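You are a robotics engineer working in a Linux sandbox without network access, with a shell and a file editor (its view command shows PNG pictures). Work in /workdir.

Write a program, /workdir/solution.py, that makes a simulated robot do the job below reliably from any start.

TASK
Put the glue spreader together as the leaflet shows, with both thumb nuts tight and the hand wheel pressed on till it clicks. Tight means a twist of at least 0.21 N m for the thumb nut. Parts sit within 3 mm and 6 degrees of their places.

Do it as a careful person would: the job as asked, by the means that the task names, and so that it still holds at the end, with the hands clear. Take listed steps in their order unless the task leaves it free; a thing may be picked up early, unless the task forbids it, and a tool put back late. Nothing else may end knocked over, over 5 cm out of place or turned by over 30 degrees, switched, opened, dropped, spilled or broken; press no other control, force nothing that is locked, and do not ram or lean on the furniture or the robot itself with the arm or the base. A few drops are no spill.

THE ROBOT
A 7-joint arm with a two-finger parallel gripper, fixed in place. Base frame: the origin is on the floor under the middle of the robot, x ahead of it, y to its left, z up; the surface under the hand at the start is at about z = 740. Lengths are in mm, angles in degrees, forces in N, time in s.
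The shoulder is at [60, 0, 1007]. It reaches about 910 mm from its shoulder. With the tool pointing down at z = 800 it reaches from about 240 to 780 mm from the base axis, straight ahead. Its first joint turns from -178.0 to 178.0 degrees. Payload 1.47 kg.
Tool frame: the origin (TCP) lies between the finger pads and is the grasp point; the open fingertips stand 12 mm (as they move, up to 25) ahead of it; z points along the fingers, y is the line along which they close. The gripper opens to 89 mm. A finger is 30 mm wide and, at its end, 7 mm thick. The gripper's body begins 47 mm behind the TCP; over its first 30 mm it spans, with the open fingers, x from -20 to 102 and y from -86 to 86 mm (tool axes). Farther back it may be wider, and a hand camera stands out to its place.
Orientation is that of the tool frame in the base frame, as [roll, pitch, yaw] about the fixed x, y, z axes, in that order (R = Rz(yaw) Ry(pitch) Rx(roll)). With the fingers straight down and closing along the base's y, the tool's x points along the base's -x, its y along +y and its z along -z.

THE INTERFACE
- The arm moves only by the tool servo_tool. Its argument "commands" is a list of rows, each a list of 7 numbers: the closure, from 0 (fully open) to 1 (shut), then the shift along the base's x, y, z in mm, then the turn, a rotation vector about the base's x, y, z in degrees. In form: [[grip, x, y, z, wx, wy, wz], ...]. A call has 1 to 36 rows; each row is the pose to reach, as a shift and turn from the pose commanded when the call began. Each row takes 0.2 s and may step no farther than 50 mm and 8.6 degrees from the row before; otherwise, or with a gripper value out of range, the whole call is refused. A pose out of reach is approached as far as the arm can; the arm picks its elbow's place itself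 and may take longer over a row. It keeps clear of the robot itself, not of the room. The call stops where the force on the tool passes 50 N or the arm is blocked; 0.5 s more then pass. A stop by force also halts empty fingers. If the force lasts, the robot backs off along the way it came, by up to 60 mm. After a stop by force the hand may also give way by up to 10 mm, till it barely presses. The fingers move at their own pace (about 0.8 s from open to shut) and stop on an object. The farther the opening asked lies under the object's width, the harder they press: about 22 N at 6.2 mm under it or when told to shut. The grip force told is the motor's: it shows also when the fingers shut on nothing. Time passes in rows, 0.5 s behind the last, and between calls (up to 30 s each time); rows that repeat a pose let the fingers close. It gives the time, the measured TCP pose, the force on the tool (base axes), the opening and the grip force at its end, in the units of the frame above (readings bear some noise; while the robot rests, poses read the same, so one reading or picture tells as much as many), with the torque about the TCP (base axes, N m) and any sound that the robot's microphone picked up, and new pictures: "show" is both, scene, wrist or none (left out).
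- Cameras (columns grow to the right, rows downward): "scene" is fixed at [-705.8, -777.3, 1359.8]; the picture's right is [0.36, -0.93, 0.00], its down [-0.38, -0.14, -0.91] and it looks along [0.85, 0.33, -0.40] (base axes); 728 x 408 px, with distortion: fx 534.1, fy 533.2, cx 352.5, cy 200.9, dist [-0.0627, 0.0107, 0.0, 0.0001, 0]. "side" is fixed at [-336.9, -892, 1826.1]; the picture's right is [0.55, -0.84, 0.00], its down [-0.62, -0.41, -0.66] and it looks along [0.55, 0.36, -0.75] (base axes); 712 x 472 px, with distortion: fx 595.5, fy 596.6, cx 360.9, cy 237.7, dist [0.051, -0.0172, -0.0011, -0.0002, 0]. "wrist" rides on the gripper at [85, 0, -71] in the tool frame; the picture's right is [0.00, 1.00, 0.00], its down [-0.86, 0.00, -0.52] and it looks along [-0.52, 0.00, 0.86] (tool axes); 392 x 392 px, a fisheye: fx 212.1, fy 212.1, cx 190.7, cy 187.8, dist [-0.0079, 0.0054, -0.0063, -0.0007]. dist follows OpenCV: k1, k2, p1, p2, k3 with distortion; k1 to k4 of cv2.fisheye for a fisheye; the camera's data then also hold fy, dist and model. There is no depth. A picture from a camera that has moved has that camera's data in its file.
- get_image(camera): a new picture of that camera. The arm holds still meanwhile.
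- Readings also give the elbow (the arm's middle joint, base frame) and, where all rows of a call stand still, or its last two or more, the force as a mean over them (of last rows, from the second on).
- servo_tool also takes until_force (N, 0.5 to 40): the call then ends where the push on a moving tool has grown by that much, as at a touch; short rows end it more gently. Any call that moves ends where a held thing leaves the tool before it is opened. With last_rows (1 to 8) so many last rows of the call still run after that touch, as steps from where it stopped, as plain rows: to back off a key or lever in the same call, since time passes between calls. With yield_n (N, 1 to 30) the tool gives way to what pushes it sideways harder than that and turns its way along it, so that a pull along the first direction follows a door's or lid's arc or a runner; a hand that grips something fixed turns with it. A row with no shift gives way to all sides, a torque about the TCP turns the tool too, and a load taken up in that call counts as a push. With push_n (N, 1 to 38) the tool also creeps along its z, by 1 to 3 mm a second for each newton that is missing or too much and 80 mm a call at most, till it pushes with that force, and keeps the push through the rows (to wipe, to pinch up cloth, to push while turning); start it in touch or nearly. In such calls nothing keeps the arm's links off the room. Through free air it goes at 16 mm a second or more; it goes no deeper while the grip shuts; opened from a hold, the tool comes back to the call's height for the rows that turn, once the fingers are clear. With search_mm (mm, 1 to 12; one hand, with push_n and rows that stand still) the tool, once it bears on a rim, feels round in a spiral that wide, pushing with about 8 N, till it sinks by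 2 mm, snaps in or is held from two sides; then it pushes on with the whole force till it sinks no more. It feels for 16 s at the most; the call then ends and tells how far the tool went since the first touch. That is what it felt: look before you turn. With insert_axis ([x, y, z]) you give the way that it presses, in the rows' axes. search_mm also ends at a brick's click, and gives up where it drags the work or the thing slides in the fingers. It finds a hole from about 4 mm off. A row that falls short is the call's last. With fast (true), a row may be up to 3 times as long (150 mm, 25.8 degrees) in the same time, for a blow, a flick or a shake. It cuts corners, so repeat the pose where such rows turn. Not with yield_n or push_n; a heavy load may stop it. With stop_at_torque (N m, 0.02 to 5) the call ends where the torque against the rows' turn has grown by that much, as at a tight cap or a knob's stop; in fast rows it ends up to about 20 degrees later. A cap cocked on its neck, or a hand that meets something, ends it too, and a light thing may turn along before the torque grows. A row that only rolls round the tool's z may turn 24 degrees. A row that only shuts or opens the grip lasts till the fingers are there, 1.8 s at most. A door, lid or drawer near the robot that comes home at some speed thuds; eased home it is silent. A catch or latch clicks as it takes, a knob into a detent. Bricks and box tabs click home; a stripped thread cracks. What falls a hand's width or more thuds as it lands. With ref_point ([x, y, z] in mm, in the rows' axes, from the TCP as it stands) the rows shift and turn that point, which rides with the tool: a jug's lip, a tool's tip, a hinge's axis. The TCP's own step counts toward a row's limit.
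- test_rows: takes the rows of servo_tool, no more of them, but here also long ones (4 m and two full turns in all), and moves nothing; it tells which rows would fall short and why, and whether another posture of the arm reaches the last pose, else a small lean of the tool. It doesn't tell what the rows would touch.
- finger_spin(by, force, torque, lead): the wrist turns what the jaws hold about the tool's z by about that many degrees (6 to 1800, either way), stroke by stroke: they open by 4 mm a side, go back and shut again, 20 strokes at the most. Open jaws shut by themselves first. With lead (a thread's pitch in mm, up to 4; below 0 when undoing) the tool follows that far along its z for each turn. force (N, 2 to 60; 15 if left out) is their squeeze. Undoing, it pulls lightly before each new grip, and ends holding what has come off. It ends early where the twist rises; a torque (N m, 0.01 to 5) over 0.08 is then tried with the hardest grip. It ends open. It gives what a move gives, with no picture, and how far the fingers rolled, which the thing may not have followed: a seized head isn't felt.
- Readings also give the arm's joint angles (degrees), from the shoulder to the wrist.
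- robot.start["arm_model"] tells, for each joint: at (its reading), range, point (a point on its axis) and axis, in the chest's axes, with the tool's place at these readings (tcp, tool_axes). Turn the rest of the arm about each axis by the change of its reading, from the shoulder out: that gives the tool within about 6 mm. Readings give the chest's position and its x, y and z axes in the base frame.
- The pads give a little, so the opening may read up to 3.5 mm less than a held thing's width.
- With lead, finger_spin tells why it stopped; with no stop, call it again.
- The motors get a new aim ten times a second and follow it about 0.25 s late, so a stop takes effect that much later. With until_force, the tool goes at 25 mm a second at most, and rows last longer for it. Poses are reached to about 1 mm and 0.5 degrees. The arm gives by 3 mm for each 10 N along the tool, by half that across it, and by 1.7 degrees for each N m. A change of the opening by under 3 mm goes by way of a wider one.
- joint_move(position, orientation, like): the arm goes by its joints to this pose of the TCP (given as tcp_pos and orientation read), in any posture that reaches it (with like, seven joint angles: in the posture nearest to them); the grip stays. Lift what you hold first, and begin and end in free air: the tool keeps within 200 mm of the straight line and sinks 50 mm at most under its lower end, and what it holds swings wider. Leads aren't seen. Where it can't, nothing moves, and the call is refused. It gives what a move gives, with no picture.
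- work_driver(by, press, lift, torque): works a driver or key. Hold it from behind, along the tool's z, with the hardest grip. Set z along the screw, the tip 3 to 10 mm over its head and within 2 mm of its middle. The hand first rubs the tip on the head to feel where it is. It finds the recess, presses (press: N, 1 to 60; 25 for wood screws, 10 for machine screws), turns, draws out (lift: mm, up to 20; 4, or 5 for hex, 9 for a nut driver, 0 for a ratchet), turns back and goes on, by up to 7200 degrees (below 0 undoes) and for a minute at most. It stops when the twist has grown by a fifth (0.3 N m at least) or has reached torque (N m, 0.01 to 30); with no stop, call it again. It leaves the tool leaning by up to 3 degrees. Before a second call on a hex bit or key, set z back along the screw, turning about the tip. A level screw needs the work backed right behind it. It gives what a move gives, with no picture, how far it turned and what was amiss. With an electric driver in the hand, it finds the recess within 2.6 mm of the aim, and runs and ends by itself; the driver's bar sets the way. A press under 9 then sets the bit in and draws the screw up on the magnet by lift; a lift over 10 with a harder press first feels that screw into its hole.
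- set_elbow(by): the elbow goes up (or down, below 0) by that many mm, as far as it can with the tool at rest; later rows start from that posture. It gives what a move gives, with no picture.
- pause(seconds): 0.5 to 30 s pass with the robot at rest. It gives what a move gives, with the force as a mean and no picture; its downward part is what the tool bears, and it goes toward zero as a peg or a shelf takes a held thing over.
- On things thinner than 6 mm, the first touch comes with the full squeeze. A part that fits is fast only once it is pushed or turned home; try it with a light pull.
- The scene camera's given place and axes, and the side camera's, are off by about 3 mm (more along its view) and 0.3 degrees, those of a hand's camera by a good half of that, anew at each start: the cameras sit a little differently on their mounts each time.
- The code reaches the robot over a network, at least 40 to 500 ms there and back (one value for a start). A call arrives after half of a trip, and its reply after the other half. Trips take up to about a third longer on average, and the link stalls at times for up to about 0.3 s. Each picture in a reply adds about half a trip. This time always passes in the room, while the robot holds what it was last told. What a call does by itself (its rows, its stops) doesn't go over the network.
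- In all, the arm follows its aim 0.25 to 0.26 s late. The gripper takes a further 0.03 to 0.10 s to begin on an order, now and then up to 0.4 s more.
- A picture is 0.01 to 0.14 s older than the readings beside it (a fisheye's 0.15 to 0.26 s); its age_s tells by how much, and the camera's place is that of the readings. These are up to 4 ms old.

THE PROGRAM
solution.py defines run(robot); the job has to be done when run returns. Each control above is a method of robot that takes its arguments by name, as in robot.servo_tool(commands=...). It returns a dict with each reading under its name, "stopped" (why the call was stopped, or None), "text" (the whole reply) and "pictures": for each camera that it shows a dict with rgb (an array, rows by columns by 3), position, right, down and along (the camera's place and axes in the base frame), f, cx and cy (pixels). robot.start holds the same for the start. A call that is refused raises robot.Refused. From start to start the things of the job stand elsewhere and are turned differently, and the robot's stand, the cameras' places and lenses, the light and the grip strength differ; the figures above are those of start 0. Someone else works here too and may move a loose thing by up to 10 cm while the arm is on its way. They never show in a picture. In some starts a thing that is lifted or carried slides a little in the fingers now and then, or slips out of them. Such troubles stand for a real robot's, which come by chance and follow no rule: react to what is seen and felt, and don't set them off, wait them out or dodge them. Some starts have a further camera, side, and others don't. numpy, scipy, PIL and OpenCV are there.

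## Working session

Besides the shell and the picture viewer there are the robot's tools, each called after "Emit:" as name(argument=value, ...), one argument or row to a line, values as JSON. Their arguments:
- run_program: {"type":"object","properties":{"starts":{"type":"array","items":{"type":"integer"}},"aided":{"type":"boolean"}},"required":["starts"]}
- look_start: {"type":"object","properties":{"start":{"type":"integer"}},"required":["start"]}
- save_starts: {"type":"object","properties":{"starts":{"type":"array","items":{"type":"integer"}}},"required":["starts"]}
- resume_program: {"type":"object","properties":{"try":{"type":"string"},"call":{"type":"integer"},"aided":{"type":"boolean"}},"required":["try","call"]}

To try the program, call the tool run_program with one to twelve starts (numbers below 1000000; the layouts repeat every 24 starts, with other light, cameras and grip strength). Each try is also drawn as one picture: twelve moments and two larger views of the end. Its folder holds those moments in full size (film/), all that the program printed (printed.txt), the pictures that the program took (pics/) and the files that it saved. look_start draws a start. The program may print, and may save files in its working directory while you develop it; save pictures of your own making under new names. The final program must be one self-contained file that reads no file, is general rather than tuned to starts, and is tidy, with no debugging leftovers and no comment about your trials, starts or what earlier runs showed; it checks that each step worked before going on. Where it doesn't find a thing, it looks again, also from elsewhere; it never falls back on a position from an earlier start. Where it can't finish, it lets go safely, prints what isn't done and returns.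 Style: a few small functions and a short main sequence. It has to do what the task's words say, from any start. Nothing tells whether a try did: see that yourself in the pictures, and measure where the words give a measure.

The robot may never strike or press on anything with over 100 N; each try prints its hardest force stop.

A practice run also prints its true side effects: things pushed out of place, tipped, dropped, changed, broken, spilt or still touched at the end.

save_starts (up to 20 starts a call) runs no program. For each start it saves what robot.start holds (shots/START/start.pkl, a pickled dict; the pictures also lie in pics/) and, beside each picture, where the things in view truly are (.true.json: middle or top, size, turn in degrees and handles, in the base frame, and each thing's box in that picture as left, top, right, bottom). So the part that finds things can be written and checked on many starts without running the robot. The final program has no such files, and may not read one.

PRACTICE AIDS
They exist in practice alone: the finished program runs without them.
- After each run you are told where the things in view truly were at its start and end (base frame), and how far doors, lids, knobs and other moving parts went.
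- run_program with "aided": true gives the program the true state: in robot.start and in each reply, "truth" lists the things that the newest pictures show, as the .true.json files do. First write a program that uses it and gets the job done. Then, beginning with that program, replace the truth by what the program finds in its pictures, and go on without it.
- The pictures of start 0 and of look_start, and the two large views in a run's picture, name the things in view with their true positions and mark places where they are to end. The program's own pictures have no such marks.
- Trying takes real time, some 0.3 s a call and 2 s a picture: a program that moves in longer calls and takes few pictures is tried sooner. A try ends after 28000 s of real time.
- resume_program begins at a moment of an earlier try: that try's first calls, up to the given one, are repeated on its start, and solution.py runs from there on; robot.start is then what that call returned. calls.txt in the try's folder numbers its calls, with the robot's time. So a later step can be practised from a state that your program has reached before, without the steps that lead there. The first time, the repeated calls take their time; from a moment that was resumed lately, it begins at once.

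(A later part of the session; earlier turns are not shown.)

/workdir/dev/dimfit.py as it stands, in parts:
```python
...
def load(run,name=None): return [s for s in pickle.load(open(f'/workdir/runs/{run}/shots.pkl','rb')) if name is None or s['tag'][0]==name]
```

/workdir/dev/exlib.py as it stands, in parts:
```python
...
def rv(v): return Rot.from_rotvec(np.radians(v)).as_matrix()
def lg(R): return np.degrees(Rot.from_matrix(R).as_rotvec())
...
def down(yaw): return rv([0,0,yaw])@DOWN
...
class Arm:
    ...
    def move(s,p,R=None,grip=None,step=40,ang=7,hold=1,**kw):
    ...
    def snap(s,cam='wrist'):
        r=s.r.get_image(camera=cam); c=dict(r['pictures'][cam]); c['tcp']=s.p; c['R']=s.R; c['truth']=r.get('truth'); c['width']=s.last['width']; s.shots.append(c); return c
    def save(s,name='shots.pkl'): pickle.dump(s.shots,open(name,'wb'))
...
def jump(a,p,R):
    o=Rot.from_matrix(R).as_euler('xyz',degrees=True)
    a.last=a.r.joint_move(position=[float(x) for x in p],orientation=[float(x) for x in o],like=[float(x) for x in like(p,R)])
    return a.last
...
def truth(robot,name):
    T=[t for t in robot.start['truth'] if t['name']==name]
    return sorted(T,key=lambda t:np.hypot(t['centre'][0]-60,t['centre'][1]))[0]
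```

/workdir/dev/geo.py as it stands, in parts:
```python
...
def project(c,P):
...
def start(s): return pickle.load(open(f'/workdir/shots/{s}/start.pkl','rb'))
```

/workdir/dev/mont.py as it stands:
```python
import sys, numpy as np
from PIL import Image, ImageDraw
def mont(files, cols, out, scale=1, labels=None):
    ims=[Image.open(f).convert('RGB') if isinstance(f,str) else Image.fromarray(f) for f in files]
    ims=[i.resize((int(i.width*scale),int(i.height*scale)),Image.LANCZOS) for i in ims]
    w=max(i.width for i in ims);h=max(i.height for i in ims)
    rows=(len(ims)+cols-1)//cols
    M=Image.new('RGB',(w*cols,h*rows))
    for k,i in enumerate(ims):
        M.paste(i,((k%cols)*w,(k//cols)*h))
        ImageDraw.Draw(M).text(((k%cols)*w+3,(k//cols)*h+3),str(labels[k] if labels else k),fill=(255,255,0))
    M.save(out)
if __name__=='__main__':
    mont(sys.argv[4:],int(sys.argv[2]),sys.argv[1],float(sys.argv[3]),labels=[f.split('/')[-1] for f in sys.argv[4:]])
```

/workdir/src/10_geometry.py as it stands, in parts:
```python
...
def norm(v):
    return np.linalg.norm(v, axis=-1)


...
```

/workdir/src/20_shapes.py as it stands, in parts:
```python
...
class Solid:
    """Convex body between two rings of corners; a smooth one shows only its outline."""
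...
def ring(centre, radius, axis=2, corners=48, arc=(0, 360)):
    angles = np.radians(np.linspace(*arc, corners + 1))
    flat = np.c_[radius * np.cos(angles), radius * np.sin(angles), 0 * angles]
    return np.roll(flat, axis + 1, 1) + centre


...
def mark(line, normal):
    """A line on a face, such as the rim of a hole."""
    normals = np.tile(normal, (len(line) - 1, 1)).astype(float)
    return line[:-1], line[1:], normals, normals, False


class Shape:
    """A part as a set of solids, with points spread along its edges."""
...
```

View /workdir/dev/m.png

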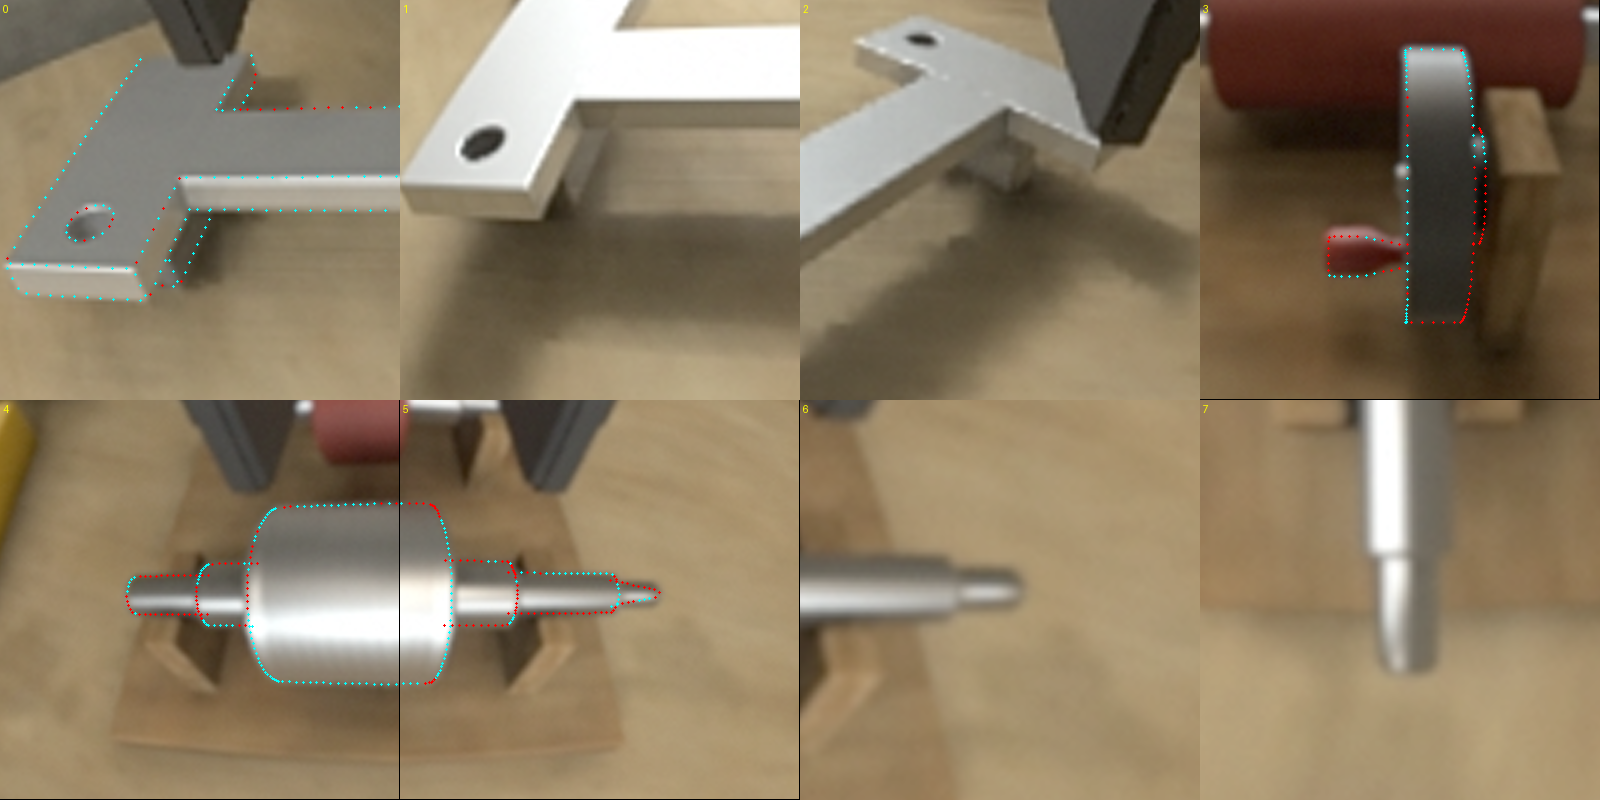

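```bash
cd /workdir; cat > dev/ex4.py <<'E'
def brief(r): return {k:r.get(k) for k in ('t','tcp_pos','contact_force','ft_torque','width','grip_force','stopped')}
def run(robot):
    a=Arm(robot); c=robot.start['pictures']['scene']
    p=np.array(c['position'])+380*np.array(c['along']); p[2]=c['position'][2]-170
    az=np.degrees(np.arctan2(c['along'][1],c['along'][0]))
    jump(a,p,down(az+180))
    for g in (0,.45,.76,1):
        a.move(p,down(az+180),grip=g,hold=5); a.snap('scene'); a.snap(); print(g,a.last['width'],a.last['grip_force'])
    a.move(p,down(az+90),grip=0,hold=5); a.snap('scene')
    a.move(p,down(az+90),grip=.76,hold=5); a.snap('scene')
    a.save()
    F=truth(robot,'spreader frame'); RF=rv([0,0,F['yaw']]); o=np.array([*F['centre'][:2],740])+RF@[0,19,0]
    # weigh / push the frame by a post
    R=down(F['yaw']+90); q=o+RF@[-90.3,27,0]
    a.move([*p[:2],1050]); jump(a,q+[0,0,260],R); a.move(q+[0,0,200],R,grip=.5,hold=3)
    a.move(q+[0,0,135],R,until_force=5); print(brief(a.last))
    a.move(a.p,R,grip=1,hold=6); print(brief(a.last))
    for k in range(4):
        a.move(a.p+RF@[5,0,0],R,hold=3); print(brief(a.last))
        if np.linalg.norm(a.last['contact_force'])>25: break
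    print(a.last['text'])
    a.move(a.p,R,grip=.5,hold=6); a.move(a.p+[0,0,100])
E
cat dev/exlib.py dev/ex4.py > solution.py
```

```text
(no output)
```

Emit:
run_program(
  starts=[5],
  aided=true,
)

```text
start 5: the program ran to its end; ended at 45 s after 28 calls; force stops 0; side effects: none; picture: runs/006_start5/film.png
truly, at the start (base frame, mm): spreader frame middle [437.0, 89.0, 819.0], turned 101.0 degrees; glue pan middle [698.0, 72.0, 756.0], turned 134.0 degrees; brass bearing middle [514.0, 413.0, 749.0], turned 25.0 degrees; tall bearing middle [610.0, 271.0, 765.0], turned -109.0 degrees; brass bearing middle [456.0, 413.0, 749.0], turned -43.0 degrees; tall bearing middle [475.0, 336.0, 765.0], turned -176.0 degrees; grooved roller middle [524.0, -209.0, 779.0], turned 167.0 degrees; rubber roller middle [604.0, -215.0, 779.0], turned 167.0 degrees; top bridge middle [747.0, 436.0, 755.0], turned 29.0 degrees; thumb nut middle [589.0, 547.0, 748.0], turned 153.0 degrees; thumb nut middle [418.0, 529.0, 748.0], turned 18.0 degrees; hand wheel middle [686.0, -233.0, 787.0], turned 94.0 degrees
truly, at the end (base frame, mm): spreader frame middle [435.0, 99.0, 819.0], turned 100.0 degrees; glue pan middle [698.0, 72.0, 756.0], turned 134.0 degrees; brass bearing middle [514.0, 413.0, 749.0], turned 25.0 degrees; tall bearing middle [610.0, 271.0, 765.0], turned -109.0 degrees; brass bearing middle [456.0, 413.0, 749.0], turned -43.0 degrees; tall bearing middle [475.0, 336.0, 765.0], turned -176.0 degrees; grooved roller middle [524.0, -209.0, 779.0], turned 167.0 degrees; rubber roller middle [604.0, -215.0, 779.0], turned 167.0 degrees; top bridge middle [747.0, 436.0, 755.0], turned 29.0 degrees; thumb nut middle [589.0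, 547.0, 748.0], turned 153.0 degrees; thumb nut middle [418.0, 529.0, 748.0], turned 18.0 degrees; hand wheel middle [686.0, -233.0, 787.0], turned 94.0 degrees; draining rack middle [608.0, -216.0, 771.0], turned -103.0 degrees
0 88.8 0.0
0.45 49.0 0.1
0.76 21.1 0.0
1 0.0 22.8
{'t': 32.0, 'tcp_pos': [408.9, -9.3, 875.3], 'contact_force': [0.0, 0.0, 0.3], 'ft_torque': [0.01, -0.01, -0.01], 'width': 43.9, 'grip_force': 0.0, 'stopped': None}
{'t': 34.3, 'tcp_pos': [409.0, -8.8, 875.4], 'contact_force': [-0.3, 2.6, -0.5], 'ft_torque': [0.03, 0.0, -0.08], 'width': 12.0, 'grip_force': 28.2, 'stopped': None}
{'t': 35.9, 'tcp_pos': [409.0, -8.5, 875.3], 'contact_force': [1.1, -7.4, -0.1], 'ft_torque': [-0.09, -0.02, 0.14], 'width': 12.0, 'grip_force': 28.0, 'stopped': None}
{'t': 37.6, 'tcp_pos': [407.2, -7.6, 875.2], 'contact_force': [-0.7, -18.1, 0.3], 'ft_torque': [-0.37, -0.01, 0.06], 'width': 12.0, 'grip_force': 28.5, 'stopped': None}
{'t': 39.2, 'tcp_pos': [405.8, -4.7, 875.2], 'contact_force': [-1.5, -23.9, 2.6], 'ft_torque': [-0.37, -0.01, -0.36], 'width': 12.0, 'grip_force': 27.5, 'stopped': None}
{'t': 40.9, 'tcp_pos': [405.0, 2.7, 874.8], 'contact_force': [1.7, -14.9, -0.3], 'ft_torque': [-0.4, -0.1, -0.71], 'width': 12.0, 'grip_force': 28.2, 'stopped': None}
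t: 40.9
tcp_pos: [405.0, 2.7, 874.8]
orientation: [-179.7, -0.2, 10.4]
contact_force: [1.7, -14.9, -0.3]
mean force: [1.04, -16.15, 0.36]
ft_torque: [-0.4, -0.1, -0.71]
width: 12.0
grip_force: 28.2
joint angles: [0.9, -16.4, -0.6, 150.2, 0.2, 46.1, -10.1]
elbow: [27.8, -2.7, 1303.1]
joints allow a turn about the tool's z of: [230.0, -210.0]
chest position: [-0.1, -0.2, 1006.9]
chest axes: [[1.0, 0.0, 0.0], [0.0, 1.0, 0.0004], [0.0, -0.0004, 1.0]]
```

```bash
cd /workdir/dev; cat > t.py <<'E'
from dimfit import *
S=load('006_start5')
def rect(c,ex,sc=2.5):
    xs=np.arange(-130*sc,130*sc)/sc; zs=np.arange(-200*sc,40*sc)/sc
    Xg,Zg=np.meshgrid(xs,zs); P=Xg[...,None]*ex+Zg[...,None]*Z
    uv=geo.project(c,P.reshape(-1,3)@c['R'].T+c['tcp']).reshape(*Xg.shape,2).astype(np.float32)
    im=(255*(cv2.remap(c['rgb'],uv[...,0],uv[...,1],cv2.INTER_CUBIC)/255.)**.6).astype(np.uint8)
    for k in range(-120,130,20): x=int((k+130)*sc); im[::4,x]=(0,255,255); cv2.putText(im,str(k),(x-10,595),0,.35,(255,255,0))
    for k in range(-200,40,20): y=int((k+200)*sc); im[y,::4]=(0,255,255); cv2.putText(im,str(k),(2,y-2),0,.35,(255,255,0))
    return im
mont([rect(S[2],Y),rect(S[4],Y),rect(S[8],X),rect(S[9],X)],2,'m.png')
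E
python3 t.py
```

```text
(no output)
```

View /workdir/dev/m.png

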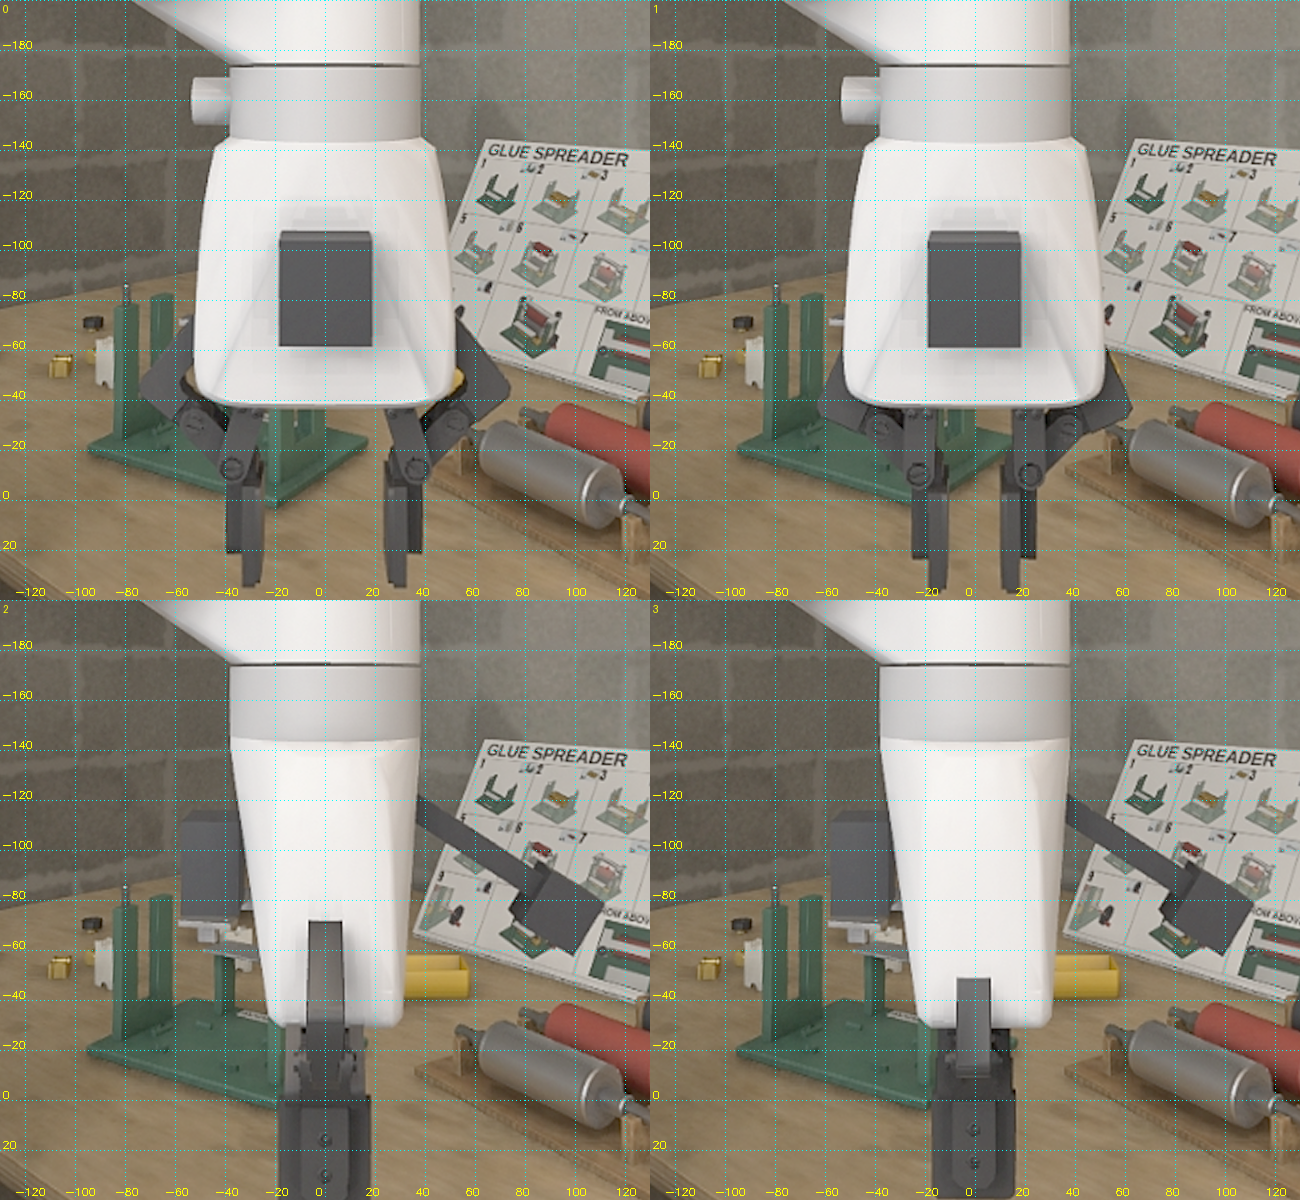

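```bash
cd /workdir; cat > dev/ex5.py <<'E'
def run(robot):
    np.set_printoptions(suppress=True,precision=1,linewidth=150)
    a=Arm(robot); R=down(170); p=np.array([480,60,960.])
    jump(a,p,R); print('jm',a.p-p,lg(a.R@R.T))
    def rel(d,n=1,hold=1,**kw):
        nonlocal p
        d=np.array(d,float); rows=[[a.grip,*(d*min(k,n)/n),0,0,0] for k in range(1,n+1+hold)]
        a.last=robot.servo_tool(commands=rows,**kw); p=p+d
        print(d,n,hold,'err',a.p-p,lg(a.R@R.T),np.array(a.last['contact_force']),a.last['stopped'] and a.last['stopped'][:60])
    rel([0,0,0]);rel([50,0,0],2);rel([0,0,0]);rel([0,50,0],2,3);rel([0,0,-40],4,0);rel([0,0,0]);
    for k in range(4): rel([.3,0,0])
    for k in range(3): rel([0,-.5,0])
    rel([0,0,-20],10);rel([0,0,-20],10,until_force=5)
    a.grip=1; rel([-100,0,-80],4,3)
    rel([0,0,-70],10,until_force=4); print(a.p); p=a.p
    rel([0,0,0]); rel([0,0,-1]); rel([0,0,-1]); rel([0,0,0]);rel([0,0,0]); rel([0,0,1]); rel([0,0,1]);rel([0,0,3]);rel([0,0,0])
    a.move(a.p+[0,0,230],R,grip=.5)
    F=truth(robot,'spreader frame'); RF=rv([0,0,F['yaw']]); o=np.array([*F['centre'][:2],740])+RF@[0,19,0]
    R=down(F['yaw']+90); q=o+RF@[-90.3,27,0]
    jump(a,q+[0,0,260],R); a.move(q+[0,0,200],R,grip=.5,hold=3)
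    a.move(q+[0,0,125],R,until_force=5); a.move(a.p,R,grip=1,hold=6); p=a.p
    for k in range(4): rel([-30,0,0],6); print(a.last['ft_torque'])
    a.move(a.p,R,grip=.5,hold=6); a.move(a.p+[0,0,100])
E
cat dev/exlib.py dev/ex5.py > solution.py
```

```text
(no output)
```

Emit:
run_program(
  starts=[8],
  aided=true,
)

```text
start 8: the program ran to its end; ended at 63 s after 38 calls; force stops 0; side effects: none; picture: runs/007_start8/film.png
truly, at the start (base frame, mm): spreader frame middle [680.0, 36.0, 819.0], turned -5.0 degrees; glue pan middle [710.0, 198.0, 756.0], turned -173.0 degrees; brass bearing middle [253.0, 234.0, 749.0], turned -69.0 degrees; tall bearing middle [326.0, 350.0, 765.0], turned 37.0 degrees; brass bearing middle [517.0, 454.0, 749.0], turned -132.0 degrees; tall bearing middle [524.0, 173.0, 765.0], turned 45.0 degrees; grooved roller middle [450.0, -263.0, 779.0], turned -173.0 degrees; rubber roller middle [528.0, -242.0, 779.0], turned -173.0 degrees; top bridge middle [620.0, 392.0, 755.0], turned -83.0 degrees; thumb nut middle [608.0, 235.0, 748.0], turned 139.0 degrees; thumb nut middle [414.0, 419.0, 748.0], turned 104.0 degrees; hand wheel middle [612.0, -231.0, 787.0], turned 114.0 degrees; draining rack middle [532.0, -241.0, 771.0], turned -83.0 degrees
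truly, at the end (base frame, mm): spreader frame middle [581.0, 62.0, 819.0], turned 13.0 degrees; glue pan middle [710.0, 198.0, 756.0], turned -173.0 degrees; brass bearing middle [253.0, 234.0, 749.0], turned -69.0 degrees; tall bearing middle [326.0, 350.0, 765.0], turned 37.0 degrees; brass bearing middle [517.0, 454.0, 749.0], turned -132.0 degrees; tall bearing middle [524.0, 173.0, 765.0], turned 45.0 degrees; grooved roller middle [450.0, -263.0, 779.0], turned -173.0 degrees; rubber roller middle [528.0, -242.0, 779.0], turned -173.0 degrees; top bridge middle [620.0, 392.0, 755.0], turned -83.0 degrees; thumb nut middle [608.0, 235.0, 748.0], turned 139.0 degrees; thumb nut middle [414.0, 419.0, 748.0], turned 104.0 degrees; hand wheel middle [612.0, -231.0, 787.0], turned 114.0 degrees; draining rack middle [532.0, -241.0, 771.0], turned -83.0 degrees
jm [-0.4  0.2 -0.4] [-0.2 -0.1 -0.1]
[0. 0. 0.] 1 1 err [-0.4  0.2 -0.1] [-0.2 -0.2 -0. ] [0.  0.4 0.2] None
[50.  0.  0.] 2 1 err [-0.8 -0.5 -0.3] [-0.2 -0.1 -0. ] [-0.3 -0.8  0.2] None
[0. 0. 0.] 1 1 err [-0.8 -0.5 -0.1] [-0.2 -0.2 -0. ] [ 0.5  0.  -1.3] None
[ 0. 50.  0.] 2 3 err [-0.7 -0.9  1.2] [-0.2 -0.2 -0. ] [1.3 0.3 0.6] None
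[  0.   0. -40.] 4 0 err [ 0.6 -0.6  0.3] [-0.2 -0.1 -0. ] [ 0.3  1.  -0.1] None
[0. 0. 0.] 1 1 err [ 0.5 -0.5  0.6] [-0.2 -0.2 -0. ] [-0.3  0.4  0.4] None
[0.3 0.  0. ] 1 1 err [0.8 0.4 0.4] [-0.2 -0.2 -0. ] [-0.9  0.9 -0.2] None
[0.3 0.  0. ] 1 1 err [0.5 0.3 0.5] [-0.2 -0.2 -0. ] [0.8 0.8 0.1] None
[0.3 0.  0. ] 1 1 err [0.2 0.3 0.5] [-0.2 -0.2 -0. ] [ 0.   0.7 -0.8] None
[0.3 0.  0. ] 1 1 err [-0.1  0.3  0.5] [-0.2 -0.2 -0. ] [ 0.  -0.7 -0.1] None
[ 0.  -0.5  0. ] 1 1 err [0.9 0.5 0.5] [-0.2 -0.2 -0. ] [-0.3  0.8 -0.5] None
[ 0.  -0.5  0. ] 1 1 err [ 0.3 -0.1  0.3] [-0.2 -0.2 -0. ] [ 0.2 -1.2 -0.8] None
[ 0.  -0.5  0. ] 1 1 err [0.3 0.5 0.2] [-0.2 -0.2 -0. ] [ 0.1  0.6 -0.1] None
[  0.   0. -20.] 10 1 err [-0.5  0.5  0. ] [-0.2 -0.2 -0. ] [-0.2  0.4  0.5] None
[  0.   0. -20.] 10 1 err [-0.1  0.7  0.3] [-0.2 -0.1 -0. ] [ 0.  -0.9  0.4] None
[-100.    0.  -80.] 4 3 err [-0.7  0.  -1. ] [-0.2  0.  -0. ] [-0.6 -0.3  0.3] None
[  0.   0. -70.] 10 1 err [ 0.4 -0.1 34.3] [-0.2  0.  -0. ] [-0.1  0.9  0.9] stopped in row 7: the force on the tool changed by as much a
[431.6 108.4 764.3]
[0. 0. 0.] 1 1 err [-0.1  0.   0. ] [-0.2  0.  -0. ] [-0.7  0.   0.6] None
[ 0.  0. -1.] 1 1 err [-0.1  0.   1. ] [-0.2  0.  -0. ] [0.2 0.9 0.3] None
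[ 0.  0. -1.] 1 1 err [0.  0.  1.9] [-0.2  0.  -0. ] [-0.7 -0.9  2.2] None
[0. 0. 0.] 1 1 err [0.  0.  1.9] [-0.2  0.  -0. ] [-1.3 -0.1  2.4] None
[0. 0. 0.] 1 1 err [0.  0.  1.9] [-0.2  0.  -0. ] [-1.1 -0.4  2.8] None
[0. 0. 1.] 1 1 err [0.  0.  0.9] [-0.2  0.  -0. ] [-1.3 -0.5  1.8] None
[0. 0. 1.] 1 1 err [0. 0. 0.] [-0.2  0.  -0. ] [0.1 0.4 0.7] None
[0. 0. 3.] 1 1 err [-1.1  0.6  0.2] [-0.2  0.  -0. ] [-0.3  0.3  0.3] None
[0. 0. 0.] 1 1 err [-0.9  0.5  0.2] [-0.2  0.  -0. ] [ 0.5 -0.6  0.2] None
[-30.   0.   0.] 6 1 err [ 8.5 -1.3  1.1] [ 0.  -0.7  0.6] [17.2 -2.3 -0.1] None
[0.06, -0.14, 0.57]
[-30.   0.   0.] 6 1 err [ 9.  -1.1  1.9] [ 0.1 -0.7  0.6] [19.4 -1.2  0. ] None
[0.04, -0.11, 0.51]
[-30.   0.   0.] 6 1 err [ 9.  -1.1  3. ] [ 0.1 -0.7  0.4] [16.4 -2.1 -3.7] None
[0.17, -0.08, 0.54]
[-30.   0.   0.] 6 1 err [ 9.2 -0.8  3.4] [ 0.1 -0.7  0.5] [17.2 -0.9 -0.1] None
[0.18, -0.01, 0.51]
```

```bash
cd /workdir; head -20 runs/007_start8/printed.txt
```

```text
jm [-0.4  0.2 -0.4] [-0.2 -0.1 -0.1]
[0. 0. 0.] 1 1 err [-0.4  0.2 -0.1] [-0.2 -0.2 -0. ] [0.  0.4 0.2] None
[50.  0.  0.] 2 1 err [-0.8 -0.5 -0.3] [-0.2 -0.1 -0. ] [-0.3 -0.8  0.2] None
[0. 0. 0.] 1 1 err [-0.8 -0.5 -0.1] [-0.2 -0.2 -0. ] [ 0.5  0.  -1.3] None
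[ 0. 50.  0.] 2 3 err [-0.7 -0.9  1.2] [-0.2 -0.2 -0. ] [1.3 0.3 0.6] None
[  0.   0. -40.] 4 0 err [ 0.6 -0.6  0.3] [-0.2 -0.1 -0. ] [ 0.3  1.  -0.1] None
[0. 0. 0.] 1 1 err [ 0.5 -0.5  0.6] [-0.2 -0.2 -0. ] [-0.3  0.4  0.4] None
[0.3 0.  0. ] 1 1 err [0.8 0.4 0.4] [-0.2 -0.2 -0. ] [-0.9  0.9 -0.2] None
[0.3 0.  0. ] 1 1 err [0.5 0.3 0.5] [-0.2 -0.2 -0. ] [0.8 0.8 0.1] None
[0.3 0.  0. ] 1 1 err [0.2 0.3 0.5] [-0.2 -0.2 -0. ] [ 0.   0.7 -0.8] None
[0.3 0.  0. ] 1 1 err [-0.1  0.3  0.5] [-0.2 -0.2 -0. ] [ 0.  -0.7 -0.1] None
[ 0.  -0.5  0. ] 1 1 err [0.9 0.5 0.5] [-0.2 -0.2 -0. ] [-0.3  0.8 -0.5] None
[ 0.  -0.5  0. ] 1 1 err [ 0.3 -0.1  0.3] [-0.2 -0.2 -0. ] [ 0.2 -1.2 -0.8] None
[ 0.  -0.5  0. ] 1 1 err [0.3 0.5 0.2] [-0.2 -0.2 -0. ] [ 0.1  0.6 -0.1] None
[  0.   0. -20.] 10 1 err [-0.5  0.5  0. ] [-0.2 -0.2 -0. ] [-0.2  0.4  0.5] None
[  0.   0. -20.] 10 1 err [-0.1  0.7  0.3] [-0.2 -0.1 -0. ] [ 0.  -0.9  0.4] None
[-100.    0.  -80.] 4 3 err [-0.7  0.  -1. ] [-0.2  0.  -0. ] [-0.6 -0.3  0.3] None
[  0.   0. -70.] 10 1 err [ 0.4 -0.1 34.3] [-0.2  0.  -0. ] [-0.1  0.9  0.9] stopped in row 7: the force on the tool changed by as much a
[431.6 108.4 764.3]
[0. 0. 0.] 1 1 err [-0.1  0.   0. ] [-0.2  0.  -0. ] [-0.7  0.   0.6] None
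```

```bash
cd /workdir/src; cat > 30_parts.py <<'E'
# ---------------------------------------------------------------- the parts
# The frame's axes: x along the rollers toward the hand wheel, y away from the feed table,
# z up from the bench. All other parts have their x along the frame's x when they are fitted.

BENCH = 740.0
POST_X, POST_TOP, STUD_Y, STUD_TOP = 90.3, 137.5, 25.0, 157.0
SIDES = (1, -1)


def frame_shape():
    solids = [box((-108, 108), (-98, 60), (0, 12)), box((-62, 62), (-97, -56), (77, 80.3))]
    for s in SIDES:
        xs = (s * (POST_X - 5.9), s * (POST_X + 5.9))
        solids += [box(xs, (t * 13.7, t * 37), (12, POST_TOP)) for t in SIDES]
        solids += [box(xs, (-13.7, 13.7), (12, 40)), box((s * 45, s * 55), (-89.7, -66.6), (12, 77)),
                   rod(2, (POST_TOP, STUD_TOP), 3.9, (s * POST_X, s * STUD_Y, 0), corners=24)]
    return Shape(solids)


def pan_shape():
    outline = np.concatenate([ring((sx * 56.5, sy * 22.5, 0), 6.5, corners=4, arc=(k * 90, k * 90 + 90))
                              for k, (sx, sy) in enumerate(((1, 1), (-1, 1), (-1, -1), (1, -1)))])
    return Shape([Solid(outline, outline + Z * 32, smooth=True)])


def bearing_shape(height):
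    solids, marks = [box((-10.6, 10.6), (-6.7, 6.7), (1, height - 6.7), drawn=False)], []
    for s in SIDES:
        solids += [box((s * 6.7, s * 10.6), (t * 6.7, t * 17), (0, height)) for t in SIDES]
        solids += [box((-6.7, 6.7), (s * 6.7, s * 13), (0, height))]
        marks += [mark(ring((s * 10.6, 0, height), 6.7, 0, 12, (180, 360)), X * s),
                  mark(ring((s * 10.6, 0, 0), 6.7, 0, 12, (0, 180)) * (1, 1, height > 30), X * s)]
    return Shape(solids, marks, step=1.5)


def roller_shape(driven):
    solids = [rod(0, (-55, 55), 23.9), rod(0, (-104, -78), 5.9), rod(0, (78, 112 if driven else 104), 5.9)]
    solids += [rod(0, (s * 55, s * 78), 8.9) for s in SIDES] + [rod(0, (112, 128), 3.9)] * driven
    return Shape(solids)


def bridge_shape():
    solids, marks = [box((-75.5, 75.5), (-11.5, 11.5), (22, 30))], []
    for s in SIDES:
        solids += [box((s * 75.5, s * 105), (-36.8, 36.8), (22, 30)), box((s * 85, s * 96), (-12, 12), (0, 22))]
        marks += [mark(ring((s * POST_X, s * STUD_Y, 30), 5.1, corners=16), Z)]
    return Shape(solids, marks)


def nut_shape():
    knob = Solid(*(ring(Z * z, 15, corners=10, arc=(18, 378))[:-1] for z in (5.8, 17)))
    return Shape([knob, rod(2, (0, 5.8), 8.5)], [mark(ring(Z * 17, 4.7, corners=16), Z)], step=1.5)


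def wheel_shape():
    knob = -20 * Z
    return Shape([rod(0, (-5.5, 5.5), 28), rod(0, (-10, -5.5), 10), rod(0, (5.5, 15), 2.5, knob, 5),
                  rod(0, (15, 23.5), 5, knob)], step=2)


SHAPES = {"frame": frame_shape(), "pan": pan_shape(), "brass bearing": bearing_shape(18),
          "grooved roller": roller_shape(True), "tall bearing": bearing_shape(50),
          "rubber roller": roller_shape(False), "bridge": bridge_shape(), "thumb nut": nut_shape(),
          "hand wheel": wheel_shape()}


def tip_reach(opening):
    """How far the fingertips stand ahead of the TCP."""
    return np.sqrt(55.0 ** 2 - (opening / 2 - 9) ** 2) - 30


def hand_shape(opening):
    """The gripper with its camera, in tool axes."""
    def slab(xs, ys, z):
        return box(xs, ys, (z, z + 1)).corners[:4]

    tip, pad = tip_reach(opening), opening / 2
    solids = [Solid(slab((-20, 29), (-50, 50), -46), slab((-38, 38), (-50, 50), -150)),
              rod(2, (-260, -150), 48, corners=12), box((-58, -25), (-17, 17), (-117, -75)),
              box((75, 111), (-15, 15), (-96, -60)), box((38, 75), (-6, 6), (-122, -88))]
    for s in SIDES:
        def span(inner, outer):
            return s * (pad + inner), s * (pad + outer)
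        solids += [Solid(slab((-15, 15), span(0, 7), tip), slab((-15, 15), span(0, 13), tip - 37)),
                   Solid(slab((-15, 15), span(3, 19), tip - 37), slab((-15, 15), span(3, 48), tip - 68))]
    return Shape(solids, step=6)


E
cat > ../dev/tr.py <<'E'
import json,glob,pickle,numpy as np
NAME={'spreader frame':'frame','glue pan':'pan','top bridge':'bridge'}
def rz(a): a=np.radians(a); return np.array([[np.cos(a),-np.sin(a),0],[np.sin(a),np.cos(a),0],[0,0,1]])
def poses(things):
    out=[]; ry=[t['yaw'] for t in things if 'roller' in t['name']]
    for t in things:
        n=NAME.get(t['name'],t['name']); c=np.array(t['centre'],float); y=t['yaw']
        if n in('draining rack','leaflet','sealed glue tub'): continue
        if 'roller' in n: y+=90; off=[-12 if n[0]=='g' else 0,0,0]
        elif n=='hand wheel':
            if not ry: continue
            y=ry[0]+90; off=[-7,0,0]
        else: c[2]=740; off=[0,19 if n=='frame' else 0,0]
        T=np.eye(4);T[:3,:3]=rz(y);T[:3,3]=c+rz(y)@off; out.append((n,T))
    return out
def things(s):
    th={}
    for f in glob.glob(f'/workdir/shots/{s%24}/pics/*.true.json'):
        for t in json.load(open(f))['things']: th[(t['name'],tuple(t['centre']))]=t
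    return list(th.values())
E
```

```text
(no output)
```

Emit:
save_starts(
  starts=[24,25,26,27,28,29,30,31,32,33,34,35,36,37,38,39,40,41,42,43],
)

```text
shots/24: start.pkl, pics/000_scene.true.json, pics/000_wrist.true.json, pics/000_side.true.json
shots/25: start.pkl, pics/000_scene.true.json, pics/000_wrist.true.json, pics/000_side.true.json
shots/26: start.pkl, pics/000_scene.true.json, pics/000_wrist.true.json, pics/000_side.true.json
shots/27: start.pkl, pics/000_scene.true.json, pics/000_wrist.true.json, pics/000_side.true.json
shots/28: start.pkl, pics/000_scene.true.json, pics/000_wrist.true.json, pics/000_side.true.json
shots/29: start.pkl, pics/000_scene.true.json, pics/000_wrist.true.json, pics/000_side.true.json
shots/30: start.pkl, pics/000_scene.true.json, pics/000_wrist.true.json, pics/000_side.true.json
shots/31: start.pkl, pics/000_scene.true.json, pics/000_wrist.true.json, pics/000_side.true.json
shots/32: start.pkl, pics/000_scene.true.json, pics/000_wrist.true.json, pics/000_side.true.json
shots/33: start.pkl, pics/000_scene.true.json, pics/000_wrist.true.json, pics/000_side.true.json
shots/34: start.pkl, pics/000_scene.true.json, pics/000_wrist.true.json, pics/000_side.true.json
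shots/35: start.pkl, pics/000_scene.true.json, pics/000_wrist.true.json, pics/000_side.true.json
shots/36: start.pkl, pics/000_scene.true.json, pics/000_wrist.true.json, pics/000_side.true.json
shots/37: start.pkl, pics/000_scene.true.json, pics/000_wrist.true.json, pics/000_side.true.json
shots/38: start.pkl, pics/000_scene.true.json, pics/000_wrist.true.json, pics/000_side.true.json
shots/39: start.pkl, pics/000_scene.true.json, pics/000_wrist.true.json, pics/000_side.true.json
shots/40: start.pkl, pics/000_scene.true.json, pics/000_wrist.true.json, pics/000_side.true.json
shots/41: start.pkl, pics/000_scene.true.json, pics/000_wrist.true.json, pics/000_side.true.json
shots/42: start.pkl, pics/000_scene.true.json, pics/000_wrist.true.json, pics/000_side.true.json
shots/43: start.pkl, pics/000_scene.true.json, pics/000_wrist.true.json, pics/000_side.true.json
```

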